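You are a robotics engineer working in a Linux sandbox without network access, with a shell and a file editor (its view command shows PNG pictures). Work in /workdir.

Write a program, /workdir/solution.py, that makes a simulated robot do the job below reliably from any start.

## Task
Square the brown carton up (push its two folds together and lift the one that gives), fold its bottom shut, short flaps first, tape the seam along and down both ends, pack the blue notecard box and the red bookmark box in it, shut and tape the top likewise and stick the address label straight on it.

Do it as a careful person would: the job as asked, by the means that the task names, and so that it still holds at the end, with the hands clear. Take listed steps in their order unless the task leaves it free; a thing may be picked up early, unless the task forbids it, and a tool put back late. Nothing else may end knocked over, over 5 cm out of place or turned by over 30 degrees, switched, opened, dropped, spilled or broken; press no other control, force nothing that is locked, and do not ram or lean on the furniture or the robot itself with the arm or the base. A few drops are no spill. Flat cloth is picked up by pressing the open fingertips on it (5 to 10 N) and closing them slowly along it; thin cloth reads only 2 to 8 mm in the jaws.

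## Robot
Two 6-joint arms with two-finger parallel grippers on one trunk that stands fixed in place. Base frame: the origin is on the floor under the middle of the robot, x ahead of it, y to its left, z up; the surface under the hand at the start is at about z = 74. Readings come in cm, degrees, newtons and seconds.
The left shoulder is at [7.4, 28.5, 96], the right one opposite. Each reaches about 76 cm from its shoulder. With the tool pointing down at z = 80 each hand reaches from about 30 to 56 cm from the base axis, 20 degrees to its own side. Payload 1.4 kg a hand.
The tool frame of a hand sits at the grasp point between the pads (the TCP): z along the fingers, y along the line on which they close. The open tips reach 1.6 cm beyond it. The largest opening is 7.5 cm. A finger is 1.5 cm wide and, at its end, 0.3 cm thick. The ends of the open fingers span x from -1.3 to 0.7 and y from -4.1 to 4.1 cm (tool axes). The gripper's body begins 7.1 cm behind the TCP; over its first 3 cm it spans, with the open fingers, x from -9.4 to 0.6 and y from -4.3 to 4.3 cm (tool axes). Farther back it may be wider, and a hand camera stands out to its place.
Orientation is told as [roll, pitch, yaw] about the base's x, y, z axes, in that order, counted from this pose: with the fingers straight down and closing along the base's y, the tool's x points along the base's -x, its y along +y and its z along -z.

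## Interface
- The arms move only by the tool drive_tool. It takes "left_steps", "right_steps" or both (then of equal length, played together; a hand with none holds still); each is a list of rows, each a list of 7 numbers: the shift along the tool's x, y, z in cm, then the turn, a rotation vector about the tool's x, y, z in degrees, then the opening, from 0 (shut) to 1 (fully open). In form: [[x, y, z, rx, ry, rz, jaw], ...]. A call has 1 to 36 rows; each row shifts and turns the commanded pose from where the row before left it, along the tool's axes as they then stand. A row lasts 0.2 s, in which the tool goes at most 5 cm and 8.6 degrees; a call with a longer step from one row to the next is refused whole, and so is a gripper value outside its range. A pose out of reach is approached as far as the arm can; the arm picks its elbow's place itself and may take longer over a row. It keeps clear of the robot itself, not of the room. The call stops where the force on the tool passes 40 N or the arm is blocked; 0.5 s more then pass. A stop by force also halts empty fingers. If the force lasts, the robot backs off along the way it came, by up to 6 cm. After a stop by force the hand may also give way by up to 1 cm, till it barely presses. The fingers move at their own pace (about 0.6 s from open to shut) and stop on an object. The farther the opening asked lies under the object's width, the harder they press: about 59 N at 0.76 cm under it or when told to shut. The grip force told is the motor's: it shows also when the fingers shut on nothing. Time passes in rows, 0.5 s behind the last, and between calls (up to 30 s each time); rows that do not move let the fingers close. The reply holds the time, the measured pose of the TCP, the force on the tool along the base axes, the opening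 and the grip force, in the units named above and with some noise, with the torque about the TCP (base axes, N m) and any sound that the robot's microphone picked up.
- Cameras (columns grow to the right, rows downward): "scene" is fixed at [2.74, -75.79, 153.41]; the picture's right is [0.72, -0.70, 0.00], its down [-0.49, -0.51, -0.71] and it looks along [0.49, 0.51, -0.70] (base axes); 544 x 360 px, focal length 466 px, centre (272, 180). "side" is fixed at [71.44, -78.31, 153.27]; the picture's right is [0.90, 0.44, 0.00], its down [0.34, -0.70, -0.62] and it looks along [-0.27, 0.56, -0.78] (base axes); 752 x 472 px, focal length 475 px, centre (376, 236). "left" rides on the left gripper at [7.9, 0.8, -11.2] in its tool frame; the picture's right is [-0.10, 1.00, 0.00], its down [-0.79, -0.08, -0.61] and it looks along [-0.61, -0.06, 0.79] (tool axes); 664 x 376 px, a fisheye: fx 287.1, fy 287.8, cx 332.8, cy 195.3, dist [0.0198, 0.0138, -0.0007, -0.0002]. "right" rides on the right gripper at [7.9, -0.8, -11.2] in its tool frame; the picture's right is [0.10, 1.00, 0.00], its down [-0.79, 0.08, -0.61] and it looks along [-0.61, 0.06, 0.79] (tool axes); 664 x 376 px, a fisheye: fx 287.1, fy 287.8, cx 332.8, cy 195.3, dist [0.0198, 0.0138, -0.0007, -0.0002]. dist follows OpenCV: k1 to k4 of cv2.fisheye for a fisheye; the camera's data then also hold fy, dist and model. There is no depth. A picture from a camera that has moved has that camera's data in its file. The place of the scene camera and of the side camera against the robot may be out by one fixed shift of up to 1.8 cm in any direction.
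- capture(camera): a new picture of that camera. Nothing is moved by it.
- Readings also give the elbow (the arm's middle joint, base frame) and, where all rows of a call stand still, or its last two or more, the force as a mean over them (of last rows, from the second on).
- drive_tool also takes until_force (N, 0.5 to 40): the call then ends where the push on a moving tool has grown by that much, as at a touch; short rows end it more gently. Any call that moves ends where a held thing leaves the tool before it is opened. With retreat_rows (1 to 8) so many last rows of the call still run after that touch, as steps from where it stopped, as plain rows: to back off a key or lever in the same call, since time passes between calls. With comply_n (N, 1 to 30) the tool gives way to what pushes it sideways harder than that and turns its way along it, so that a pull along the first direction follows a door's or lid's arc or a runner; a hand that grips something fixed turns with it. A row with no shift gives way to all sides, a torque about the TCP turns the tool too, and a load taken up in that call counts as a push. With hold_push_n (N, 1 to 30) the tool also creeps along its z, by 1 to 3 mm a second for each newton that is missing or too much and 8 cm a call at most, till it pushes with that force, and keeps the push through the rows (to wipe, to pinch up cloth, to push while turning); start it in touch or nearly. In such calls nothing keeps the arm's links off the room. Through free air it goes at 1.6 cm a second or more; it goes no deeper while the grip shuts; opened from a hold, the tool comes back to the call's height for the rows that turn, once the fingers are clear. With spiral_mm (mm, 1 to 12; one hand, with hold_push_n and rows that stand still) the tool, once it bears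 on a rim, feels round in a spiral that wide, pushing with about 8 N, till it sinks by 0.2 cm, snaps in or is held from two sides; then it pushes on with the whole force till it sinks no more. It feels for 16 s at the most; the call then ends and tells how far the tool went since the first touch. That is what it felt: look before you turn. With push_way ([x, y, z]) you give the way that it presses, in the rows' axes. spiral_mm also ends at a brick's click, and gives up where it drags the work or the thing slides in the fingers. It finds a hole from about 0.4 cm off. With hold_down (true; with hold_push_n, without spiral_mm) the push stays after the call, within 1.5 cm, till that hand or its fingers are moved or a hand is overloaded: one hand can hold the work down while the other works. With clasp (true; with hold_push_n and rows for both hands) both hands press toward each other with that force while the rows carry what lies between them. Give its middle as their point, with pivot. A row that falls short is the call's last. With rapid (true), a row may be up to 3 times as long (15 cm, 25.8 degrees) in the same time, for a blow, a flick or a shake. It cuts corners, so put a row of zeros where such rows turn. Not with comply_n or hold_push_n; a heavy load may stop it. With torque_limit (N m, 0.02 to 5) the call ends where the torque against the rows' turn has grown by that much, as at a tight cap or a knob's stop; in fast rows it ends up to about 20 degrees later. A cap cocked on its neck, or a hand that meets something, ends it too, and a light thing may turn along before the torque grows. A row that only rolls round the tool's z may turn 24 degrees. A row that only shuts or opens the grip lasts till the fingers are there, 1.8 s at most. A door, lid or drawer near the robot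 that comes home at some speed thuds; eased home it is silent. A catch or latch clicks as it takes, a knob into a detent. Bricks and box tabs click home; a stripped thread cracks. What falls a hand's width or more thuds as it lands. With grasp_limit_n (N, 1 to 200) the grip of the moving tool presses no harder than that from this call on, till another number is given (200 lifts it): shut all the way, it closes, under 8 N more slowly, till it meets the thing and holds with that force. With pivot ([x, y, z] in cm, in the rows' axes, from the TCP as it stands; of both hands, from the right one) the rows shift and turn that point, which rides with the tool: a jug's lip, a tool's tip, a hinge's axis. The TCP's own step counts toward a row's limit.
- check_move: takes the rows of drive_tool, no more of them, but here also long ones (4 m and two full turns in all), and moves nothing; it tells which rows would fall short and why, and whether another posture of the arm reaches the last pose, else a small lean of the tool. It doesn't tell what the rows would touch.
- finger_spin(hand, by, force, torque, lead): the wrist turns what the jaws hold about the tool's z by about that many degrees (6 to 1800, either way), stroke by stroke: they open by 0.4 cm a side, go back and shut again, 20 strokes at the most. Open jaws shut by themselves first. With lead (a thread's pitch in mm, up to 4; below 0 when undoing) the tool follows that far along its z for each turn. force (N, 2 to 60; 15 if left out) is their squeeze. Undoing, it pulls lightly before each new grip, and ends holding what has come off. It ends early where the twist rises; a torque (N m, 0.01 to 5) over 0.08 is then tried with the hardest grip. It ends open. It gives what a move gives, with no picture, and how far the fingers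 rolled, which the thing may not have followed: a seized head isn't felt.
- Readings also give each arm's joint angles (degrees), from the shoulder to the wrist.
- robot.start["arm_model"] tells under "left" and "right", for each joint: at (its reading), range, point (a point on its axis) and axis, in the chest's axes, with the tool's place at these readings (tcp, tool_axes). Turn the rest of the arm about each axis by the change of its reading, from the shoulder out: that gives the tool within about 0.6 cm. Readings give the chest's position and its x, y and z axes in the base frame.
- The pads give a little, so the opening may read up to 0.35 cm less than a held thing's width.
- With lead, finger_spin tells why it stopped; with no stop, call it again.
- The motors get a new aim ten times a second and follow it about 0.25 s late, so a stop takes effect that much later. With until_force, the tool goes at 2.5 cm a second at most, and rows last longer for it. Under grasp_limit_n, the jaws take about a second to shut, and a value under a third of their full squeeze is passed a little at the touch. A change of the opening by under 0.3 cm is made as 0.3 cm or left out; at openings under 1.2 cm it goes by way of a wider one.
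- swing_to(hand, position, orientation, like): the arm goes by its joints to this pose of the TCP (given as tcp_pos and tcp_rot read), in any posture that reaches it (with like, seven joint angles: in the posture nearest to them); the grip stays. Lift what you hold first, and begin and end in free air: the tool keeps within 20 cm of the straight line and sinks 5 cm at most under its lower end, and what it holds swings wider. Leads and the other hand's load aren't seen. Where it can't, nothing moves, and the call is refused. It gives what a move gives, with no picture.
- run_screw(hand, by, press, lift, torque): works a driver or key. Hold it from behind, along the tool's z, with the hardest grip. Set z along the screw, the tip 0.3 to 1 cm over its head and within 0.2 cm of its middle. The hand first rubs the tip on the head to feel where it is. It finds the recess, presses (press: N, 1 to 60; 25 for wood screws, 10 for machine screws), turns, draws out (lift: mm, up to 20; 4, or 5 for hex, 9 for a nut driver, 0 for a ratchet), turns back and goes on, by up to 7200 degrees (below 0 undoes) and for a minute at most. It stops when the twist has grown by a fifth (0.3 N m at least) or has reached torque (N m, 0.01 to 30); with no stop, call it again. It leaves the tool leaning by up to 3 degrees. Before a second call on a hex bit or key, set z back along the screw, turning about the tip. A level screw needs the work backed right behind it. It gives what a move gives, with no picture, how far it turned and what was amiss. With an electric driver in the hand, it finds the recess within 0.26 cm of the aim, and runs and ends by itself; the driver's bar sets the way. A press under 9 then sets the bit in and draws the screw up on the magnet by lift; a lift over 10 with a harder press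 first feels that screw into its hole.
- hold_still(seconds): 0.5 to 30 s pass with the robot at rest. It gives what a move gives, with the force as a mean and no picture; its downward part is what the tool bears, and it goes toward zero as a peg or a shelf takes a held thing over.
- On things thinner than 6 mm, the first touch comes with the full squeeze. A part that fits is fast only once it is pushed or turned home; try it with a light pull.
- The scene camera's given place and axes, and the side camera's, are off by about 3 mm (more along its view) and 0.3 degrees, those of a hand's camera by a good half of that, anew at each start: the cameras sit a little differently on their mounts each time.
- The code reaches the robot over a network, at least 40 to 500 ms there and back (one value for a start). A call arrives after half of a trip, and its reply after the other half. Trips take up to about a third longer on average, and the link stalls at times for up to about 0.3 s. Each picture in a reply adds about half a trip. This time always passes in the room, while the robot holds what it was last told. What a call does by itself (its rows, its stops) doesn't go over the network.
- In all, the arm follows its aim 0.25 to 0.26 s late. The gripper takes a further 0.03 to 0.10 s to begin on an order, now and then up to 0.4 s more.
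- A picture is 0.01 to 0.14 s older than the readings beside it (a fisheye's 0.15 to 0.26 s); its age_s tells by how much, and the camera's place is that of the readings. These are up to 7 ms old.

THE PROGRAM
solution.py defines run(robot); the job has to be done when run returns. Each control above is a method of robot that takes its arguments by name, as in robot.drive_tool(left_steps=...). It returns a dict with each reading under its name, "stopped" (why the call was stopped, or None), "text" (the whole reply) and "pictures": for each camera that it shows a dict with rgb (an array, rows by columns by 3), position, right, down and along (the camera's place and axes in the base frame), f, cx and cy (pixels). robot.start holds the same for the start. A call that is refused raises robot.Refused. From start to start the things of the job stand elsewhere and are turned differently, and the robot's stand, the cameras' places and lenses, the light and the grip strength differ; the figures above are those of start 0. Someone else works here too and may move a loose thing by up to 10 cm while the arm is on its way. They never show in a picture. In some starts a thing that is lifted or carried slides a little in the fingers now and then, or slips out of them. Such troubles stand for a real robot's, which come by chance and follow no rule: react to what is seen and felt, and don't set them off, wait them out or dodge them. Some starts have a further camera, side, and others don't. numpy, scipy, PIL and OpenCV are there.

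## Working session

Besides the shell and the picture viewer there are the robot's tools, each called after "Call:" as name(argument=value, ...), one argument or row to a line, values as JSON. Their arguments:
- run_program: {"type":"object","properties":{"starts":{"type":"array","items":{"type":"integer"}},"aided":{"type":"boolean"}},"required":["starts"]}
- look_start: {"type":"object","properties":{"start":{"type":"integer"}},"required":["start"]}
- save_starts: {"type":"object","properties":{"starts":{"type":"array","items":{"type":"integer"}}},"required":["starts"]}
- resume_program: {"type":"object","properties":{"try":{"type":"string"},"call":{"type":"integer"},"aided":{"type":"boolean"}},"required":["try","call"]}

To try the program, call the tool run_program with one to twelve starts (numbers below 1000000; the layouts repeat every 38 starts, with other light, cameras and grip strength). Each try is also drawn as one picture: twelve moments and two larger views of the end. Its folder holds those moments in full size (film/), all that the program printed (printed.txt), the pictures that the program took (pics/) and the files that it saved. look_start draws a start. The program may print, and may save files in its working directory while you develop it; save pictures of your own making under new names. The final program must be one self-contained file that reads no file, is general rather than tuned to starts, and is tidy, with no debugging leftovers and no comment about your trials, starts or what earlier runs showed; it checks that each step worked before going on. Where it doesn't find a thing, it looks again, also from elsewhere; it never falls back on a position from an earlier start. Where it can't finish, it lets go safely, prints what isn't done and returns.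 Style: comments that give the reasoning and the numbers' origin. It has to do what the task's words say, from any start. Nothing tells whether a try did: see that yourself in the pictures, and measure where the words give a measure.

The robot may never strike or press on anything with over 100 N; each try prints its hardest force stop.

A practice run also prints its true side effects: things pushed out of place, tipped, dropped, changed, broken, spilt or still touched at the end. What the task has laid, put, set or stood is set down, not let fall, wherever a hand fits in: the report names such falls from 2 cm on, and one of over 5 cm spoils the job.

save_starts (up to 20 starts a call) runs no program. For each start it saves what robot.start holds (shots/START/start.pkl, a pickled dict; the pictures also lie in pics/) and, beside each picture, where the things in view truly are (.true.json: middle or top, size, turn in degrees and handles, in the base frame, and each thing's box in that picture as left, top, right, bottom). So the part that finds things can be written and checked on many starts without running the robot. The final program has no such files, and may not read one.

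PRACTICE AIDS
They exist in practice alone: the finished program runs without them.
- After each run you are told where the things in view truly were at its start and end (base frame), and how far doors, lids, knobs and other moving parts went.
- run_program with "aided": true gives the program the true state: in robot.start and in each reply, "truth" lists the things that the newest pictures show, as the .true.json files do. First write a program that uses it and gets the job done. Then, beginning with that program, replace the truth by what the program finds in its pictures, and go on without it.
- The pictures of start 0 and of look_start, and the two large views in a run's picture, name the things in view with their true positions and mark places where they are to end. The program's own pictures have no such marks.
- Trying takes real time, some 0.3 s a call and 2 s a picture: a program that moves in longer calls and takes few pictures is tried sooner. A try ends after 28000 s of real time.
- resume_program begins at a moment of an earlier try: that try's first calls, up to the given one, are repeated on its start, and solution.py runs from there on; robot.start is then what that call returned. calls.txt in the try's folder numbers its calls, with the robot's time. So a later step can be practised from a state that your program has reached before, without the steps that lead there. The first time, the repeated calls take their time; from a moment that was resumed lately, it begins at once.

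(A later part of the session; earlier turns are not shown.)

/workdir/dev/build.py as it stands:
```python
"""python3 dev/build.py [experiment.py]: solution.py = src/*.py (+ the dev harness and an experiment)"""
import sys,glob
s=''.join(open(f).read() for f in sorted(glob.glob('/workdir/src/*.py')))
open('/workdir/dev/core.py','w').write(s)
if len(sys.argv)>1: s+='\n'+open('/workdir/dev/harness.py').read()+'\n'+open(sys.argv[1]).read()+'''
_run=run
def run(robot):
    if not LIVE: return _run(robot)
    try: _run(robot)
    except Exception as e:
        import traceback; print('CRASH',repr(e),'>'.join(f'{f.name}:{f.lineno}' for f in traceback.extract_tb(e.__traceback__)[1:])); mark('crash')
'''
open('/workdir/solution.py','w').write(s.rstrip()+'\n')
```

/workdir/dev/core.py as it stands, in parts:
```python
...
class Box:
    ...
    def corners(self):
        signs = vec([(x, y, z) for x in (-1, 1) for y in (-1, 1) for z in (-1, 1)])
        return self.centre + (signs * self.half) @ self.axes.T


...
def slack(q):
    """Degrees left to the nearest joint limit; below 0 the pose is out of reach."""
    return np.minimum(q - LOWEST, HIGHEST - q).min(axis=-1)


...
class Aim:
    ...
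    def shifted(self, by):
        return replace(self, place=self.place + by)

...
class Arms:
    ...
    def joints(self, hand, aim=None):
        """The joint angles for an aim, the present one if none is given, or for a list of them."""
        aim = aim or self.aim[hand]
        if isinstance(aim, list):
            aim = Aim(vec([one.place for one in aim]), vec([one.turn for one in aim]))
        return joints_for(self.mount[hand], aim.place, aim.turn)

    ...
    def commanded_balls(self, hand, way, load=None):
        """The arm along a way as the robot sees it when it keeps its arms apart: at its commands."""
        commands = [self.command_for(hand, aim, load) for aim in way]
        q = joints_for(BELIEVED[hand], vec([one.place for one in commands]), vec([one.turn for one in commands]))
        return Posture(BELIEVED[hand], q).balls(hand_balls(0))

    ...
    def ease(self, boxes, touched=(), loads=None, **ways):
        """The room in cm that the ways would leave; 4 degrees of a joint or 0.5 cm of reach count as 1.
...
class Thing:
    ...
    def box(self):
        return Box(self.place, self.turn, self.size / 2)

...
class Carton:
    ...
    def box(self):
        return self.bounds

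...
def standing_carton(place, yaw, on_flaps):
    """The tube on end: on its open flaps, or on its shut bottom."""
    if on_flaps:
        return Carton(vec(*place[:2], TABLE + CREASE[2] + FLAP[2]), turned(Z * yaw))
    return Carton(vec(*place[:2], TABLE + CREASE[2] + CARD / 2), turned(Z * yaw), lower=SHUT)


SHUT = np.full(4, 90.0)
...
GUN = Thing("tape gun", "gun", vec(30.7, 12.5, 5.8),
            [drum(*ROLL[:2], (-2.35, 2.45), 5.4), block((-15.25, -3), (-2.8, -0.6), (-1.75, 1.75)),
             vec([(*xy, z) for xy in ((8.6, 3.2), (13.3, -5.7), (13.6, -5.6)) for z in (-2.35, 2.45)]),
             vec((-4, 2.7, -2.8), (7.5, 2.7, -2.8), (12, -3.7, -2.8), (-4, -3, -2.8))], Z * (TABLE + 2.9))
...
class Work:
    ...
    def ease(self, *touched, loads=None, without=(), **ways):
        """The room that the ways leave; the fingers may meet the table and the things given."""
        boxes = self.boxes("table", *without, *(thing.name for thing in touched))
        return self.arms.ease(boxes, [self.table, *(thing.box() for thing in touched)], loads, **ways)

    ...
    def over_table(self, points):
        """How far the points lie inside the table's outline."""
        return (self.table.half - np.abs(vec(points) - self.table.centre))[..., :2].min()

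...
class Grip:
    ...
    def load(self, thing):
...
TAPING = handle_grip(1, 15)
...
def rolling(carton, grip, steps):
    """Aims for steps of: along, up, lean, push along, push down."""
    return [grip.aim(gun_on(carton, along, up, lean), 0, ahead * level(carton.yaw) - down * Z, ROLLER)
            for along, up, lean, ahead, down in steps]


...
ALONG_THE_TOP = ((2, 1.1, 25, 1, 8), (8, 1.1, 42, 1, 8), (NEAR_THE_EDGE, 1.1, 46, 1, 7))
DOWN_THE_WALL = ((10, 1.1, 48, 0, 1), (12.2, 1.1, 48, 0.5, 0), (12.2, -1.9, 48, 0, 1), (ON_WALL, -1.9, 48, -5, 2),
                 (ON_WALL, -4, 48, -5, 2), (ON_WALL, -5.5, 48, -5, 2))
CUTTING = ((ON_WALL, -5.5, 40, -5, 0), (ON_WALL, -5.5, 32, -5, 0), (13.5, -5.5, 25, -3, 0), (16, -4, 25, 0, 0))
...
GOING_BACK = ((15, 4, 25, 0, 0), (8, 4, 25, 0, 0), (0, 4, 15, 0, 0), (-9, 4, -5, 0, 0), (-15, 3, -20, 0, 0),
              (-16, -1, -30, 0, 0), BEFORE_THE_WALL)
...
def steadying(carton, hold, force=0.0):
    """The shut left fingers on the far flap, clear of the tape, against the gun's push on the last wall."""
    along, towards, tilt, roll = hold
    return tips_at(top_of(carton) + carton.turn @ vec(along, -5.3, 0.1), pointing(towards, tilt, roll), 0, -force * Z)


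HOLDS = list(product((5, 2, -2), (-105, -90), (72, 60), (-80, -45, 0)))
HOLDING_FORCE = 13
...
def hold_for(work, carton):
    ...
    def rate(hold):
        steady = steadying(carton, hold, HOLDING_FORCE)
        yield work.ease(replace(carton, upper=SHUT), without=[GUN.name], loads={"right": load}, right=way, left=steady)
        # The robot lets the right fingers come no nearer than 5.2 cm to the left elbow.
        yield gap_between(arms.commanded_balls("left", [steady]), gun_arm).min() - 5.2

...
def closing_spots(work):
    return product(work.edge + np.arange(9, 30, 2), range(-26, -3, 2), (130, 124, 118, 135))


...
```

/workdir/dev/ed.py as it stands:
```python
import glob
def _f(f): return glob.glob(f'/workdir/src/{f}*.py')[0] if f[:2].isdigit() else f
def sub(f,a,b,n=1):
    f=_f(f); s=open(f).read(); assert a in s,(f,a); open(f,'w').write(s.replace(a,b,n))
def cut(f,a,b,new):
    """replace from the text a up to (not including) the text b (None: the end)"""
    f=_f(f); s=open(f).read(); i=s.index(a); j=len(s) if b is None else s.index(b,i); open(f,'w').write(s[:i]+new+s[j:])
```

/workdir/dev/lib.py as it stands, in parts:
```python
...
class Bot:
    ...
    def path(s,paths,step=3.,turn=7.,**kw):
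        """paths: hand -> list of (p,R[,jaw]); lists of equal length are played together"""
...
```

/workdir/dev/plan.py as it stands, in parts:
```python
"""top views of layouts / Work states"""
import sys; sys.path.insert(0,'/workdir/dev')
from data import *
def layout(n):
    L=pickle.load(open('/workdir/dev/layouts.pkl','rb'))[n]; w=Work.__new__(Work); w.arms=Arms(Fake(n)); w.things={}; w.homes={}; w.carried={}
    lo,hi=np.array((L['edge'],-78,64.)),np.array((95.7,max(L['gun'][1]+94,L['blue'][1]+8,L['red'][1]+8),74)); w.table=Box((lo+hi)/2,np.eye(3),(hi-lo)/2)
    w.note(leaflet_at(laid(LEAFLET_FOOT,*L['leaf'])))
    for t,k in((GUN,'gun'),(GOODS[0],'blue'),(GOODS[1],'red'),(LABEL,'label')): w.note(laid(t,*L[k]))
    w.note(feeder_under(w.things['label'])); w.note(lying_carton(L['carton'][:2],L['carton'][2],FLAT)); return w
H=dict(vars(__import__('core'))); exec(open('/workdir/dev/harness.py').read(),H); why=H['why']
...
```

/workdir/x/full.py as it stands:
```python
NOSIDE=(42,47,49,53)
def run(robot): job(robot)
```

```bash
cd /workdir && cat > /tmp/a.py <<'E'
import sys,time; sys.path.insert(0,'/workdir/dev')
from plan import *
w=layout(5); del w.things[GUN.name]; arms=w.arms; print(w.edge)
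for x,y,yaw in ((45,-20,118),(45,-14,124),(45,-14,130),(45,-10,130),(43,-20,124),(43,-14,124),(42,-13,130),(41,-18,124),(45,-8,135)):
    c=standing_carton((x,y),yaw,True); load=TAPING.load(GUN)
    way = rolling(c, TAPING, ALONG_THE_TOP + DOWN_THE_WALL + CUTTING + GOING_BACK); ga=arms.commanded_balls('right',way,load); res=[]
    for hold in HOLDS:
        st=steadying(c,hold,HOLDING_FORCE); e=w.ease(replace(c,upper=SHUT),without=[GUN.name],loads={'right':load},right=way,left=st)
        if e<-1: continue
        b=arms.commanded_balls('left',[st]); ap=np.linalg.norm(b[0][0][None,:,None]-ga[0][:,None],axis=-1)-b[1][:,None]-ga[1]
        i=np.unravel_index(ap.argmin(),ap.shape); res.append((round(min(e,ap.min()-5.2),1),round(e,1),round(ap.min()-5.2,1),hold,tuple(map(int,i)),round(slack(arms.joints('left',steadying(c,hold).shifted(4*Z))),1)))
    print((x,y,yaw),round(2*w.over_table(c.box().corners())+2,1),*[str(r).replace('np.float64','') for r in sorted(res,reverse=True)[:2]])
E
python3 /tmp/a.py; ./lg 87:5 | head -12
```

```text
33.99999999999999
(45, -20, 118) 1.0 ((0.7), (0.7), (1.0), (5, -105, 72, -80), (7, 4, 25), (-1.2)) ((-0.2), (1.9), (-0.2), (5, -105, 72, -45), (8, 3, 25), (9.9))
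(45, -14, 124) -0.2 ((0.6), (2.5), (0.6), (5, -105, 72, -80), (8, 2, 25), (17.9)) ((0.1), (0.5), (0.1), (2, -105, 72, -80), (5, 5, 38), (-1.2))
(45, -14, 130) -1.0 ((2.8), (3.0), (2.8), (5, -105, 72, -80), (4, 5, 38), (18.0)) ((2.7), (2.9), (2.7), (5, -90, 72, -80), (4, 6, 38), (27.7))
(45, -10, 130) -1.0 ((1.0), (2.9), (1.0), (5, -105, 72, -80), (5, 3, 38), (16.6)) ((0.9), (2.4), (0.9), (5, -105, 72, -45), (5, 3, 41), (16.9))
(43, -20, 124) -4.2 ((3.0), (3.0), (3.1), (5, -105, 72, -80), (4, 5, 38), (21.4)) ((2.3), (2.8), (2.3), (5, -105, 72, -45), (5, 6, 38), (22.1))
(43, -14, 124) -4.2 ((0.9), (2.5), (0.9), (5, -105, 72, -80), (7, 2, 25), (18.3)) ((0.3), (2.6), (0.3), (5, -105, 72, -45), (5, 2, 25), (18.8))
(42, -13, 130) -7.0 ((2.9), (3.0), (2.9), (5, -105, 72, -80), (4, 3, 38), (18.1)) ((2.8), (2.9), (2.8), (5, -90, 72, -80), (4, 6, 38), (28.0))
(41, -18, 124) -8.2 ((2.7), (3.0), (2.7), (5, -105, 72, -80), (4, 5, 38), (20.9)) ((2.2), (2.8), (2.2), (5, -105, 72, -45), (4, 6, 38), (21.6))
(45, -8, 135) -1.5 ((2.3), (2.9), (2.3), (5, -90, 72, -80), (5, 2, 25), (22.8)) ((1.8), (2.8), (1.8), (5, -90, 72, -45), (5, 2, 25), (23.8))
--- 087_start5
offset [0.1 -0.1 0]
 =0@56 =1@74 =2@92
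 #128 seen [38.5 -13.1 81.2] hd81 c76 [0 0 0 0] m0.99 | [38.4 -12.9 81.5] hd80 sh77 T:4,-0,0,-1
 =3@128
 #145 seen [41.4 -14.2 86.2] hd129 c110 [0 0 0 0] m0.99 | [41.3 -14.3 86.1] hd129 sh70 B:0,-0,1,-9 T:4,0,1,-1
 =4@145
 #166 seen [41.5 -15.1 86.2] hd131 c93 [ 93 94 0 -11] m0.98 | [41.6 -15.0 86.1] hd129 sh87 B:86,76,1,-11 T:4,0,0,1
 =5@166
 #196 seen [41.0 -15.2 86.2] hd130 c92 [86 87 49 48] m0.94 | [41.0 -15.1 86.1] hd129 sh89 B:88,88,48,47 T:4,0,1,1
 =6@196
 #265 seen [40.7 -14.7 86.2] hd130 c92 [90 90 90 90] m0.99 | [40.8 -14.7 86.1] hd129 sh89 T:4,0,1,1
```

```bash
cd /workdir && cat > /tmp/a.py <<'E'
import sys,time,glob; sys.path.insert(0,'/workdir/dev')
from plan import *
L=pickle.load(open('/workdir/dev/layouts.pkl','rb'))
print({n:round(L[n]['edge'],1) for n in range(38)})
out={}
for d in sorted(glob.glob('/workdir/runs/0[89]*_start*')):
    r,s=int(d.split('/')[-1][:3]),int(d.split('start')[-1])
    if r<86: continue
    try:
        S=H['states'](r,s); st=H['thaw'](S[max(S)][4])[0]; t=st['table']; out.setdefault(s%38,[]).append((s,round(t.centre[0]-t.half[0],1)))
    except Exception as e: pass
for k in sorted(out): print(k,round(L[k]['edge'],1),str(sorted(set(out[k]))).replace('np.float64',''))
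E
python3 /tmp/a.py; grep -l "layouts.pkl" dev/*.py
```

```text
{0: np.float64(24.0), 1: np.float64(19.0), 2: np.float64(24.0), 3: np.float64(24.0), 4: np.float64(24.0), 5: np.float64(34.0), 6: np.float64(29.0), 7: np.float64(19.0), 8: np.float64(19.0), 9: np.float64(29.0), 10: np.float64(29.0), 11: np.float64(29.0), 12: np.float64(34.0), 13: np.float64(34.0), 14: np.float64(29.0), 15: np.float64(29.0), 16: np.float64(19.0), 17: np.float64(24.0), 18: np.float64(29.0), 19: np.float64(29.0), 20: np.float64(29.0), 21: np.float64(34.0), 22: np.float64(24.0), 23: np.float64(29.0), 24: np.float64(34.0), 25: np.float64(34.0), 26: np.float64(24.0), 27: 24.0, 28: np.float64(24.0), 29: np.float64(19.0), 30: np.float64(29.0), 31: np.float64(34.0), 32: np.float64(34.0), 33: np.float64(29.0), 34: np.float64(29.0), 35: np.float64(29.0), 36: np.float64(24.0), 37: np.float64(19.0)}
0 24.0 [(0, (23.7)), (38, (24.0))]
1 19.0 [(1, (18.7))]
2 24.0 [(2, (24.0)), (40, (24.0))]
3 24.0 [(41, (23.0))]
4 24.0 [(42, (24.0))]
5 34.0 [(5, (28.7))]
6 29.0 [(6, (28.0)), (6, (28.3)), (44, (28.0))]
7 19.0 [(45, (17.7))]
8 19.0 [(8, (23.3)), (8, (23.7)), (46, (23.7))]
9 29.0 [(47, (28.0))]
11 29.0 [(49, (28.7))]
12 34.0 [(50, (34.0))]
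13 34.0 [(51, (23.7))]
15 29.0 [(53, (28.0))]
17 24.0 [(17, (23.0)), (55, (23.3))]
29 19.0 [(29, (18.3)), (67, (18.7))]
32 34.0 [(32, (33.3))]
33 29.0 [(33, (29.0))]
dev/lay.py
dev/mock.py
dev/plan.py
```

```bash
cd /workdir && ./lg 97:50 | head -30; ./lg 94:32 | grep -v "^ #.*SHORT" | head -12; grep -h "would meet the other arm" runs/09[4-8]*/log.txt | wc -l;  grep -c "would meet the other arm" runs/09[4-8]*/log.txt | grep -v ":0"
```

```text
--- 097_start50
offset [0.5 -0.1 0]
 =0@56 =1@74 =2@92
 #128 seen [47.9 -8.0 81.2] hd91 c77 [0 0 0 0] m0.82 | [47.9 -8.0 81.5] hd91 sh78
 =3@128
 #146 seen [46.2 -11.2 86.2] hd130 c105 [0 0 0 0] m0.99 | [46.1 -11.3 86.1] hd131 sh74 B:0,-0,0,-3 T:0,0,1,0
 =4@146
 #189 seen [46.1 -11.1 86.2] hd130 c93 [71 96 -2 -1] m0.94 | [46.1 -11.0 86.1] hd130 sh88 B:76,79,-1,-0 T:0,0,0,1
 =5@189
 #219 seen [45.5 -10.6 86.2] hd129 c93 [86 86 46 49] m0.93 | [45.5 -10.6 86.1] hd129 sh88 B:88,88,49,48 T:0,0,1,0
 =6@219
 #288 seen [45.5 -10.6 86.2] hd129 c93 [90 90 90 90] m0.97 | [45.4 -10.6 86.1] hd129 sh88 T:0,0,1,0
 =7@297
 #309 seen [45.7 -9.9 86.2] hd107 c93 [90 90 90 90] m0.92 | [45.7 -10 86.1] hd107 sh88 T:0,0,1,0
 #324 seen [48.4 -9.5 81.2] hd108 c90 [90 90 90 90] m0.83 | [48.5 -9.2 81.6] hd107 sh88 T:0,0,1,1
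 =8@324
 #341 seen [40.2 -1.6 79.0] hd89 c89 [0 0 0 0] m0.99 | [40 -1.7 79.0] hd88 sh88 T:-0,0,-4,1
 =9@341 =10@363
 #376 STOP stopped in row 6 (left hand): the held thing left the tool; the commanded pose is now the measured one
Trying again: stopped in row 6 (left hand): the held thing left the tool; the commanded pose is now the measured one
 #393 seen [40 -1.7 79.0] hd89 c88 [0 0 0 0] m0.90 | [39.9 -1.7 79.0] hd88 sh88 T:-0,-0,-4,1
 =11@421
 #464 seen [46.8 -13.4 79.0] hd131 c88 [82 85 0 -1] m0.87 | [46.7 -13.6 79.0] hd130 sh88 T:77,77,-1,1
 =12@464
 #494 seen [46.6 -13.4 79.0] hd131 c89 [83 84 47 48] m0.92 | [46.6 -13.5 79.0] hd131 sh88 T:88,88,49,49
 =13@494
 #563 seen [46.8 -13.6 79.0] hd131 c88 [90 90 90 90] m0.97 | [46.7 -13.6 79.0] hd131 sh88 T:90,90,90,90
 =14@572 =15@596 =16@612 =17@630
 #639 seen [46.6 -13.5 79.0] hd131 c88 [90 90 90 90] m0.96 | [46.7 -13.6 79.0] hd131 sh88 T:90,90,90,90
 =18@645
--- 094_start32
offset [-0.4 -0.1 0]
 =0@56 =1@74 =2@92
 #126 STOP stopped in row 14 (left hand): the force on the tool passed its limit at 40 N (the readings are from after the stop); the commanded pose is now the measured one
 #178 seen [39.2 -19.3 81.3] hd74 c84 [0 0 0 0] m0.98 | [39.0 -19.3 81.6] hd75 sh83 B:5,0,1,-1 T:7,0,0,-1
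 =3@178
 #195 seen [44.0 -18.5 86.2] hd127 c100 [0 0 0 0] m0.98 | [43.8 -18.4 86.1] hd127 sh80 B:5,0,1,-3 T:7,0,1,-0
 =4@195
 #238 seen [43.4 -18.6 86.2] hd127 c93 [85 98 -2 -2] m0.98 | [43.4 -18.5 86.1] hd127 sh87 B:80,79,-1,-0 T:7,0,0,1
 =5@238
 #268 seen [42.1 -18.3 86.2] hd124 c92 [86 87 47 46] m0.96 | [42.1 -18.2 86.1] hd123 sh89 B:87,87,47,46 T:7,0,1,1
 =6@268
10
runs/094_start29/log.txt:2
runs/097_start67/log.txt:2
runs/098_start49/log.txt:4
runs/098_start67/log.txt:2
```

```bash
cd /workdir && PYTHONPATH=dev python3 - <<'E'
from ed import *
sub('70','''        steady = steadying(carton, hold, HOLDING_FORCE)
        yield work.ease(''','''        steady = steadying(carton, hold, HOLDING_FORCE)
        yield slack(arms.joints("left", steady.shifted(4 * Z))) - 2
        yield work.ease(''')
sub('90','np.arange(9, 30, 2), range(-26, -3, 2)','np.arange(10, 30, 2), range(-26, -3, 2)')
import pickle
L=pickle.load(open('dev/layouts.pkl','rb'))
for k,e in {5:28.7,8:23.5,13:23.7,7:17.7,3:23,6:28,9:28,15:28,17:23.2,29:18.5,32:33.3}.items(): L[k]['edge']=e
pickle.dump(L,open('dev/layouts.pkl','wb'))
E
python3 dev/build.py x/full.py; (python3 dev/mock.py 12 24 32 13 29 6 > /tmp/m0.txt & python3 dev/mock.py 5 21 25 31 0 7 > /tmp/m1.txt; wait; sort -n /tmp/m0.txt /tmp/m1.txt | cut -c1-300)
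```

```text
0 ok 404c 4080r 148p 34s
5 ok 360c 3523r 128p 32s close the@41,-18,124=1.8#0/17s
6 ok 364c 3648r 128p 35s close the@41,-18,124=2.0#8/21s
7 ok 369c 3720r 131p 25s
12 ok 360c 3537r 127p 48s close the@46,-17,124=0.7#8/11s close the@47,-16,130=2.0#8/19s
13 ok 378c 3770r 134p 20s
21 ok 352c 3604r 121p 50s close the@46,-17,124=0.7#8/12s close the@47,-16,130=2.0#8/19s
24 ok 381c 3782r 136p 48s close the@46,-17,124=0.7#8/11s close the@47,-16,130=2.0#8/18s
25 ok 374c 3743r 133p 47s close the@46,-17,124=0.7#8/10s close the@47,-17,130=1.7#8/14s > #27 carry blue by travel -0.2 lb44-label@5:-0.2 lb44-label f@7:-0.1
29 ok 402c 4026r 145p 33s drag the =0.9/0s square th=0.8/0s raise the@38,-22,97=0.6#2/1s
31 ok 372c 3721r 133p 49s close the@46,-17,124=0.7#8/11s close the@47,-16,130=2.0#8/18s
32 ok 367c 3595r 130p 27s bring_fla@39,-18,100=1.4#5/3s bring_fla@39,-18,100=1.4#5/2s close the@45,-17,124=0.9#8/4s pack the @38,-4,91=1.4#0/0s close the@46,-18,130=1.4#8/5s
```

```bash
cd /workdir && echo 'NOSIDE=(14,18,20,22,42,49,53)
def run(robot): job(robot)' > x/full.py && python3 dev/build.py x/full.py
```

```text
(no output)
```

Call:
run_program(
  starts=[10,14,16,18,19,20,21,22,42,49,53,83],
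  aided=true,
)

```text
start 10: the program ran to its end; ended at 2219 s after 1111 calls; force stops 0; side effects: none; picture: runs/099_start10/film.png
truly, at the start (base frame, cm): brown carton middle [50.7, -16.5, 74.2], turned -105.0 degrees; blue notecard box middle [47.1, 4.5, 75.6], turned 78.0 degrees; brown carton inside top [46.6, -15.5, 81.6], turned -105.0 degrees; red bookmark box middle [47.5, 20.5, 75.3], turned 161.0 degrees; address label middle [56.7, 9.0, 81.5], turned -90.0 degrees; brown carton front bottom flap middle [42.5, -14.3, 74.2], turned to 0.0 degrees (shut 90.0, open 0.0); brown carton left bottom flap middle [43.7, -11.3, 74.8], turned to 0.0 degrees (shut 90.0, open 0.0); brown carton back bottom flap middle [38.7, -28.3, 75.1], turned to 0.0 degrees (shut 90.0, open 0.0); teal stream sample card middle [50.1, 68.2, 75.7], turned -89.0 degrees; brown carton right bottom flap middle [38.3, -31.6, 74.4], turned to -0.0 degrees (shut 90.0, open 0.0); brown carton left wall middle [51.5, -13.4, 74.8], turned to 2.0 degrees (shut 90.0, open 0.0); brown carton back wall middle [46.9, -30.5, 75.1], turned to 178.0 degrees (shut 90.0, open 0.0); brown carton right wall middle [46.1, -33.7, 74.4], turned to 2.0 degrees (shut 90.0, open 0.0); pink blossom sample card middle [50.1, 76.0, 75.7], turned -90.0 degrees; brown carton left top flap middle [59.4, -15.5, 74.8], turned to 0.0 degrees (shut 90.0, open 0.0); brown carton front top flap middle [58.9, -18.7, 74.2], turned to 0.0 degrees (shut 90.0, open 0.0)
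truly, at the end (base frame, cm): brown carton middle [48.9, -12.4, 79.0], turned -49.0 degrees; address label middle [40.4, -19.0, 84.0], turned -138.0 degrees; brown carton back wall middle [38.0, -22.5, 79.0], turned to 91.7 degrees (shut 90.0, open 0.0); brown carton back top flap middle [40.8, -20.1, 83.8], turned to 90.3 degrees (shut 90.0, open 0.0); brown carton left top flap middle [38.9, -12.1, 83.4], turned to 89.9 degrees (shut 90.0, open 0.0); brown carton back bottom flap middle [40.8, -20.1, 74.2], turned to 90.0 degrees (shut 90.0, open 0.0); brown carton right top flap middle [48.0, -22.7, 83.4], turned to 89.9 degrees (shut 90.0, open 0.0); brown carton left wall middle [36.3, -9.4, 79.0], turned to 88.3 degrees (shut 90.0, open 0.0); brown carton right wall middle [50.5, -25.5, 79.0], turned to 88.3 degrees (shut 90.0, open 0.0); brown carton front top flap middle [46.1, -14.8, 83.8], turned to 90.2 degrees (shut 90.0, open 0.0); red tape gun middle [49.7, -52.7, 76.9], turned 10.0 degrees
truly, parts that move: brown carton front bottom flap turns from 90 (shut) to 0 (open) degrees: 0 at the start, -0.5 to 90.3 on the way, 90 at the end; brown carton left bottom flap turns from 90 (shut) to 0 (open) degrees: 0 at the start, -17.8 to 142.2 on the way, 89.7 at the end; brown carton back bottom flap turns from 90 (shut) to 0 (open) degrees: 0 at the start, -26.4 to 90.3 on the way, 90 at the end; brown carton right bottom flap turns from 90 (shut) to 0 (open) degrees: -0 at the start, -1 to 145.3 on the way, 89.7 at the end; brown carton left wall turns from 90 (shut) to 0 (open) degrees: 2 at the start, 2 to 100.3 on the way, 88.3 at the end; brown carton back wall turns from 90 (shut) to 0 (open) degrees: 178 at the start, 79.7 to 178 on the way, 91.7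 at the end; brown carton right wall turns from 90 (shut) to 0 (open) degrees: 2 at the start, 2 to 100.3 on the way, 88.3 at the end; brown carton left top flap turns from 90 (shut) to 0 (open) degrees: 0 at the start, -18.4 to 142.6 on the way, 89.9 at the end

start 14: the program ran to its end; ended at 1939 s after 883 calls; force stops 0; side effects: none; picture: runs/099_start14/film.png
truly, at the start (base frame, cm): brown carton middle [44.2, -19.2, 74.2], turned -86.0 degrees; blue notecard box middle [48.5, 23.1, 75.6], turned -79.0 degrees; brown carton inside top [40.0, -19.4, 81.6], turned -86.0 degrees; red bookmark box middle [44.9, 4.0, 75.3], turned -4.0 degrees; address label middle [64.1, 6.6, 81.5], turned -102.0 degrees; brown carton left bottom flap middle [35.9, -16.4, 74.8], turned to 0.0 degrees (shut 90.0, open 0.0); brown carton front bottom flap middle [35.7, -19.7, 74.2], turned to 0.0 degrees (shut 90.0, open 0.0); brown carton left wall middle [44.0, -15.9, 74.8], turned to 2.0 degrees (shut 90.0, open 0.0); brown carton back bottom flap middle [36.6, -34.2, 75.1], turned to 0.0 degrees (shut 90.0, open 0.0); brown carton left top flap middle [52.1, -15.4, 74.8], turned to 0.0 degrees (shut 90.0, open 0.0); brown carton back wall middle [45.1, -33.6, 75.1], turned to 178.0 degrees (shut 90.0, open 0.0); brown carton front top flap middle [52.7, -18.6, 74.2], turned to 0.0 degrees (shut 90.0, open 0.0); brown carton back top flap middle [53.6, -33.1, 75.1], turned to 0.0 degrees (shut 90.0, open 0.0); teal stream sample card middle [50.1, 68.2, 75.7], turned -89.0 degrees; red tape gun middle [49.5, -52.6, 76.9], turned 10.0 degrees; label feeder middle [67.5, 5.9, 77.7], turned -102.0 degrees
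truly, at the end (base frame, cm): brown carton middle [50.9, -5.4, 79.0], turned -48.0 degrees; blue notecard box middle [43.1, -13.5, 76.3], turned -137.0 degrees; brown carton inside top [45.4, -10.3, 74.8], turned -48.0 degrees; red bookmark box middle [48.0, -8.5, 76.0], turned -138.0 degrees; address label middle [41.8, -12.4, 84.0], turned -139.0 degrees; brown carton back wall middle [40.1, -15.6, 79.0], turned to 91.7 degrees (shut 90.0, open 0.0); brown carton back top flap middle [42.8, -13.1, 83.8], turned to 90.3 degrees (shut 90.0, open 0.0); red tape gun middle [50.1, -52.8, 76.9], turned 10.0 degrees; brown carton right top flap middle [50.1, -15.7, 83.4], turned to 90.0 degrees (shut 90.0, open 0.0); brown carton back bottom flap middle [42.8, -13.1, 74.2], turned to 90.0 degrees (shut 90.0, open 0.0)
truly, parts that move: brown carton left bottom flap turns from 90 (shut) to 0 (open) degrees: 0 at the start, -18.7 to 142 on the way, 89.7 at the end; brown carton front bottom flap turns from 90 (shut) to 0 (open) degrees: 0 at the start, -0.7 to 90.3 on the way, 90 at the end; brown carton left wall turns from 90 (shut) to 0 (open) degrees: 2 at the start, 2 to 99.4 on the way, 88.3 at the end; brown carton back bottom flap turns from 90 (shut) to 0 (open) degrees: 0 at the start, -12.7 to 90.3 on the way, 90 at the end; brown carton left top flap turns from 90 (shut) to 0 (open) degrees: 0 at the start, -18.8 to 142.1 on the way, 90 at the end; brown carton back wall turns from 90 (shut) to 0 (open) degrees: 178 at the start, 80.6 to 178 on the way, 91.7 at the end; brown carton front top flap turns from 90 (shut) to 0 (open) degrees: 0 at the start, -14.2 to 90.3 on the way, 90.3 at the end; brown carton back top flap turns from 90 (shut) to 0 (open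) degrees: 0 at the start, -0.8 to 90.3 on the way, 90.3 at the end

start 16: the program ran to its end; ended at 1494 s after 710 calls; force stops 0; side effects: none; picture: runs/099_start16/film.png
truly, at the start (base frame, cm): brown carton middle [28.7, -18.6, 74.2], turned -80.0 degrees; blue notecard box middle [42.6, -0.3, 75.6], turned -18.0 degrees; brown carton inside top [24.6, -19.3, 81.6], turned -80.0 degrees; red bookmark box middle [27.4, 4.7, 75.3], turned -14.0 degrees; address label middle [53.8, 1.4, 81.5], turned -86.0 degrees; brown carton back wall middle [31.2, -32.9, 75.1], turned to 178.0 degrees (shut 90.0, open 0.0); brown carton left wall middle [28.2, -15.4, 74.8], turned to 2.0 degrees (shut 90.0, open 0.0); brown carton back top flap middle [39.6, -31.4, 75.1], turned to 0.0 degrees (shut 90.0, open 0.0); brown carton front top flap middle [37.1, -17.2, 74.2], turned to 0.0 degrees (shut 90.0, open 0.0); brown carton left top flap middle [36.2, -14.0, 74.8], turned to 0.0 degrees (shut 90.0, open 0.0); brown carton back bottom flap middle [22.9, -34.4, 75.1], turned to 0.0 degrees (shut 90.0, open 0.0); brown carton right wall middle [31.8, -36.1, 74.4], turned to 2.0 degrees (shut 90.0, open 0.0); brown carton front bottom flap middle [20.4, -20.1, 74.2], turned to 0.0 degrees (shut 90.0, open 0.0); brown carton left bottom flap middle [20.2, -16.8, 74.8], turned to 0.0 degrees (shut 90.0, open 0.0); brown carton right top flap middle [39.8, -34.7, 74.4], turned to -0.0 degrees (shut 90.0, open 0.0); brown carton right bottom flap middle [23.8, -37.5, 74.4], turned to -0.0 degrees (shut 90.0, open 0.0)
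truly, at the end (base frame, cm): brown carton middle [48.7, -17.7, 79.0], turned -56.0 degrees; address label middle [39.6, -23.1, 84.0], turned -147.0 degrees; brown carton back wall middle [36.5, -26.2, 79.0], turned to 91.6 degrees (shut 90.0, open 0.0); brown carton back top flap middle [39.6, -24.2, 83.8], turned to 90.3 degrees (shut 90.0, open 0.0); brown carton right top flap middle [46.4, -27.8, 83.4], turned to 90.0 degrees (shut 90.0, open 0.0); brown carton left top flap middle [38.8, -16.1, 83.4], turned to 90.0 degrees (shut 90.0, open 0.0); red tape gun middle [39.5, -57.6, 76.9], turned 10.0 degrees; brown carton left wall middle [36.6, -13.0, 79.0], turned to 88.4 degrees (shut 90.0, open 0.0); brown carton right wall middle [48.5, -30.8, 79.0], turned to 88.4 degrees (shut 90.0, open 0.0); brown carton front top flap middle [45.6, -19.7, 83.8], turned to 90.2 degrees (shut 90.0, open 0.0)
truly, parts that move: brown carton back wall turns from 90 (shut) to 0 (open) degrees: 178 at the start, 77.8 to 178 on the way, 91.6 at the end; brown carton left wall turns from 90 (shut) to 0 (open) degrees: 2 at the start, 2 to 102.2 on the way, 88.4 at the end; brown carton back top flap turns from 90 (shut) to 0 (open) degrees: 0 at the start, -0.9 to 90.3 on the way, 90.3 at the end; brown carton front top flap turns from 90 (shut) to 0 (open) degrees: 0 at the start, -15.5 to 90.3 on the way, 90.2 at the end; brown carton left top flap turns from 90 (shut) to 0 (open) degrees: 0 at the start, -28.6 to 141.7 on the way, 90 at the end; brown carton back bottom flap turns from 90 (shut) to 0 (open) degrees: 0 at the start, -24.2 to 90.3 on the way, 90 at the end; brown carton right wall turns from 90 (shut) to 0 (open) degrees: 2 at the start, 2 to 102.2 on the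 way, 88.4 at the end; brown carton front bottom flap turns from 90 (shut) to 0 (open) degrees: 0 at the start, -0.8 to 90.3 on the way, 90 at the end

start 18: the program ran to its end; ended at 1275 s after 624 calls; force stops 0; side effects: none; picture: runs/099_start18/film.png
truly, at the start (base frame, cm): brown carton middle [45.7, -18.2, 74.2], turned 1.0 degrees; blue notecard box middle [44.0, 5.3, 75.6], turned -154.0 degrees; brown carton inside top [45.8, -22.4, 81.6], turned 1.0 degrees; red bookmark box middle [40.8, 20.9, 75.3], turned 110.0 degrees; address label middle [59.3, 10.5, 81.5], turned -69.0 degrees; brown carton left wall middle [42.4, -18.3, 74.8], turned to 2.0 degrees (shut 90.0, open 0.0); brown carton left top flap middle [42.3, -10.2, 74.8], turned to 0.0 degrees (shut 90.0, open 0.0); brown carton left bottom flap middle [42.6, -26.4, 74.8], turned to 0.0 degrees (shut 90.0, open 0.0); brown carton front top flap middle [45.5, -9.7, 74.2], turned to 0.0 degrees (shut 90.0, open 0.0); brown carton front bottom flap middle [45.9, -26.7, 74.2], turned to 0.0 degrees (shut 90.0, open 0.0); label feeder middle [62.5, 11.8, 77.7], turned -69.0 degrees; brown carton back top flap middle [60.0, -9.4, 75.1], turned to 0.0 degrees (shut 90.0, open 0.0); brown carton back wall middle [60.2, -17.9, 75.1], turned to 178.0 degrees (shut 90.0, open 0.0); brown carton back bottom flap middle [60.3, -26.4, 75.1], turned to 0.0 degrees (shut 90.0, open 0.0); brown carton right top flap middle [63.3, -9.8, 74.4], turned to -0.0 degrees (shut 90.0, open 0.0); red tape gun middle [49.5, -47.6, 76.9], turned 10.0 degrees
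truly, at the end (base frame, cm): brown carton middle [49.9, -12.2, 79.0], turned -50.0 degrees; blue notecard box middle [42.2, -19.4, 76.3], turned 40.0 degrees; brown carton inside top [44.2, -17.0, 74.8], turned -50.0 degrees; red bookmark box middle [47.2, -15.3, 76.0], turned 40.0 degrees; address label middle [41.0, -18.6, 84.0], turned -141.0 degrees; brown carton back wall middle [38.9, -22.1, 79.0], turned to 92.0 degrees (shut 90.0, open 0.0); brown carton back top flap middle [41.7, -19.7, 83.8], turned to 90.3 degrees (shut 90.0, open 0.0); brown carton left top flap middle [40.0, -11.7, 83.4], turned to 90.0 degrees (shut 90.0, open 0.0); brown carton back bottom flap middle [41.7, -19.7, 74.2], turned to 90.0 degrees (shut 90.0, open 0.0); brown carton right top flap middle [48.8, -22.6, 83.4], turned to 90.0 degrees (shut 90.0, open 0.0); brown carton left wall middle [37.5, -9.0, 79.0], turned to 88.0 degrees (shut 90.0, open 0.0); red tape gun middle [49.5, -47.8, 76.9], turned 10.0 degrees; brown carton right wall middle [51.3, -25.3, 79.0], turned to 88.0 degrees (shut 90.0, open 0.0); brown carton front top flap middle [47.1, -14.5, 83.8], turned to 90.3 degrees (shut 90.0, open 0.0); brown carton left bottom flap middle [40.0, -11.7, 74.5], turned to 89.7 degrees (shut 90.0, open 0.0)
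truly, parts that move: brown carton left wall turns from 90 (shut) to 0 (open) degrees: 2 at the start, 2 to 101.8 on the way, 88 at the end; brown carton left top flap turns from 90 (shut) to 0 (open) degrees: 0 at the start, -19 to 138.1 on the way, 90 at the end; brown carton left bottom flap turns from 90 (shut) to 0 (open) degrees: 0 at the start, -18.4 to 145.2 on the way, 89.7 at the end; brown carton front top flap turns from 90 (shut) to 0 (open) degrees: 0 at the start, -15.9 to 90.3 on the way, 90.3 at the end; brown carton front bottom flap turns from 90 (shut) to 0 (open) degrees: 0 at the start, -0.8 to 90.3 on the way, 90 at the end; brown carton back top flap turns from 90 (shut) to 0 (open) degrees: 0 at the start, -1 to 90.3 on the way, 90.3 at the end; brown carton back wall turns from 90 (shut) to 0 (open) degrees: 178 at the start, 78.2 to 178 on the way, 92 at the end; brown carton back bottom flap turns from 90 (shut) to 0 (open) degrees: 0 at the start, -28.2 to 90.3 on the way, 90 at the end

start 19: the program ran to its end; ended at 1298 s after 664 calls; force stops 0; side effects: none; picture: runs/099_start19/film.png
truly, at the start (base frame, cm): brown carton middle [50.1, -7.5, 74.2], turned -79.0 degrees; blue notecard box middle [50.1, 12.4, 75.6], turned -12.0 degrees; brown carton inside top [46.0, -8.3, 81.6], turned -79.0 degrees; red bookmark box middle [45.5, 32.6, 75.3], turned -91.0 degrees; address label middle [64.3, 8.4, 81.5], turned -95.0 degrees; brown carton left bottom flap middle [41.5, -5.8, 74.8], turned to 0.0 degrees (shut 90.0, open 0.0); brown carton front bottom flap middle [41.8, -9.1, 74.2], turned to 0.0 degrees (shut 90.0, open 0.0); brown carton back bottom flap middle [44.4, -23.3, 75.1], turned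 to 0.0 degrees (shut 90.0, open 0.0); brown carton left wall middle [49.5, -4.3, 74.8], turned to 2.0 degrees (shut 90.0, open 0.0); brown carton right bottom flap middle [45.4, -26.5, 74.4], turned to -0.0 degrees (shut 90.0, open 0.0); brown carton back wall middle [52.8, -21.8, 75.1], turned to 178.0 degrees (shut 90.0, open 0.0); brown carton right wall middle [53.4, -25.0, 74.4], turned to 2.0 degrees (shut 90.0, open 0.0); brown carton left top flap middle [57.5, -2.8, 74.8], turned to 0.0 degrees (shut 90.0, open 0.0); brown carton front top flap middle [58.5, -6.0, 74.2], turned to 0.0 degrees (shut 90.0, open 0.0); brown carton back top flap middle [61.2, -20.2, 75.1], turned to 0.0 degrees (shut 90.0, open 0.0); brown carton right top flap middle [61.4, -23.5, 74.4], turned to -0.0 degrees (shut 90.0, open 0.0)
truly, at the end (base frame, cm): brown carton middle [49.8, -12.6, 79.0], turned -50.0 degrees; address label middle [40.8, -19.0, 84.0], turned -140.0 degrees; brown carton back wall middle [38.6, -22.4, 79.0], turned to 91.4 degrees (shut 90.0, open 0.0); brown carton back top flap middle [41.5, -20.0, 83.8], turned to 90.3 degrees (shut 90.0, open 0.0); brown carton left top flap middle [39.8, -12.1, 83.4], turned to 89.9 degrees (shut 90.0, open 0.0); brown carton right top flap middle [48.7, -22.9, 83.4], turned to 89.9 degrees (shut 90.0, open 0.0); brown carton back bottom flap middle [41.5, -20.0, 74.2], turned to 90.0 degrees (shut 90.0, open 0.0); brown carton left wall middle [37.3, -9.3, 79.0], turned to 88.6 degrees (shut 90.0, open 0.0); red tape gun middle [49.6, -48.0, 76.9], turned 11.0 degrees; brown carton front top flap middle [47.0, -14.9, 83.8], turned to 90.3 degrees (shut 90.0, open 0.0); brown carton right wall middle [51.1,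 -25.7, 79.0], turned to 88.6 degrees (shut 90.0, open 0.0)
truly, parts that move: brown carton left bottom flap turns from 90 (shut) to 0 (open) degrees: 0 at the start, -18.8 to 143.7 on the way, 89.7 at the end; brown carton front bottom flap turns from 90 (shut) to 0 (open) degrees: 0 at the start, -0.9 to 90.3 on the way, 90 at the end; brown carton back bottom flap turns from 90 (shut) to 0 (open) degrees: 0 at the start, -12.4 to 90.3 on the way, 90 at the end; brown carton left wall turns from 90 (shut) to 0 (open) degrees: 2 at the start, 2 to 101 on the way, 88.6 at the end; brown carton right bottom flap turns from 90 (shut) to 0 (open) degrees: -0 at the start, -0.3 to 147.2 on the way, 89.7 at the end; brown carton back wall turns from 90 (shut) to 0 (open) degrees: 178 at the start, 79 to 178 on the way, 91.4 at the end; brown carton right wall turns from 90 (shut) to 0 (open) degrees: 2 at the start, 2 to 101 on the way, 88.6 at the end; brown carton left top flap turns from 90 (shut) to 0 (open) degrees: 0 at the start, -18.5 to 143.1 on the way, 89.9 at the end

start 20: the program ran to its end; ended at 1407 s after 648 calls; force stops 0; side effects: none; picture: runs/099_start20/film.png
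truly, at the start (base frame, cm): brown carton middle [53.1, -29.7, 74.2], turned -158.0 degrees; blue notecard box middle [44.4, 0.8, 75.6], turned -13.0 degrees; brown carton inside top [51.6, -25.8, 81.6], turned -158.0 degrees; red bookmark box middle [56.6, 19.6, 75.3], turned -91.0 degrees; address label middle [60.2, 3.7, 81.5], turned -67.0 degrees; brown carton back bottom flap middle [36.5, -27.3, 75.1], turned to 0.0 degrees (shut 90.0, open 0.0); brown carton right bottom flap middle [33.6, -28.9, 74.4], turned to -0.0 degrees (shut 90.0, open 0.0); brown carton back wall middle [39.7, -35.2, 75.1], turned to 178.0 degrees (shut 90.0, open 0.0); brown carton right wall middle [36.7, -36.4, 74.4], turned to 2.0 degrees (shut 90.0, open 0.0); brown carton front bottom flap middle [49.9, -21.8, 74.2], turned to 0.0 degrees (shut 90.0, open 0.0); brown carton right top flap middle [39.7, -43.9, 74.4], turned to -0.0 degrees (shut 90.0, open 0.0); brown carton back top flap middle [42.9, -43.1, 75.1], turned to 0.0 degrees (shut 90.0, open 0.0); brown carton left bottom flap middle [53.1, -21.0, 74.8], turned to 0.0 degrees (shut 90.0, open 0.0); brown carton left wall middle [56.2, -28.5, 74.8], turned to 2.0 degrees (shut 90.0, open 0.0); brown carton front top flap middle [56.3, -37.6, 74.2], turned to 0.0 degrees (shut 90.0, open 0.0); label feeder middle [63.4, 5.1, 77.7], turned -67.0 degrees
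truly, at the end (base frame, cm): brown carton middle [49.7, -12.8, 79.0], turned -50.0 degrees; blue notecard box middle [41.6, -20.5, 76.3], turned 40.0 degrees; brown carton inside top [44.1, -17.6, 74.8], turned -50.0 degrees; red bookmark box middle [46.9, -16.0, 76.0], turned -139.0 degrees; address label middle [41.0, -19.4, 84.0], turned -140.0 degrees; brown carton back wall middle [38.6, -22.7, 79.0], turned to 91.7 degrees (shut 90.0, open 0.0); brown carton back top flap middle [41.4, -20.3, 83.8], turned to 90.2 degrees (shut 90.0, open 0.0); brown carton left top flap middle [39.8, -12.3, 83.4], turned to 89.9 degrees (shut 90.0, open 0.0); brown carton right top flap middle [48.6, -23.1, 83.4], turned to 89.9 degrees (shut 90.0, open 0.0); brown carton back bottom flap middle [41.4, -20.3, 74.2], turned to 90.0 degrees (shut 90.0, open 0.0); brown carton left wall middle [37.3, -9.6, 79.0], turned to 88.3 degrees (shut 90.0, open 0.0); brown carton front top flap middle [46.9, -15.2, 83.8], turned to 90.2 degrees (shut 90.0, open 0.0); brown carton right wall middle [51.0, -25.9, 79.0], turned to 88.3 degrees (shut 90.0, open 0.0); brown carton left bottom flap middle [39.8, -12.3, 74.5], turned to 89.7 degrees (shut 90.0, open 0.0); red tape gun middle [49.4, -57.6, 76.9], turned 9.0 degrees
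truly, parts that move: brown carton back bottom flap turns from 90 (shut) to 0 (open) degrees: 0 at the start, -25.4 to 90.3 on the way, 90 at the end; brown carton right bottom flap turns from 90 (shut) to 0 (open) degrees: -0 at the start, -0.1 to 146 on the way, 89.7 at the end; brown carton back wall turns from 90 (shut) to 0 (open) degrees: 178 at the start, 79.5 to 178 on the way, 91.7 at the end; brown carton right wall turns from 90 (shut) to 0 (open) degrees: 2 at the start, 2 to 100.5 on the way, 88.3 at the end; brown carton front bottom flap turns from 90 (shut) to 0 (open) degrees: 0 at the start, -0.7 to 90.3 on the way, 90 at the end; brown carton right top flap turns from 90 (shut) to 0 (open) degrees: -0 at the start, -0.8 to 140.5 on the way, 89.9 at the end; brown carton back top flap turns from 90 (shut) to 0 (open) degrees: 0 at the start, -0.1 to 90.3 on the way, 90.2 at the end; brown carton left bottom flap turns from 90 (shut) to 0 (open) degrees: 0 at the start, -29.1 to 141.6 on the way, 89.7 at the end

start 21: the program ran to its end; ended at 1263 s after 610 calls; force stops 0; side effects: none; picture: runs/099_start21/film.png
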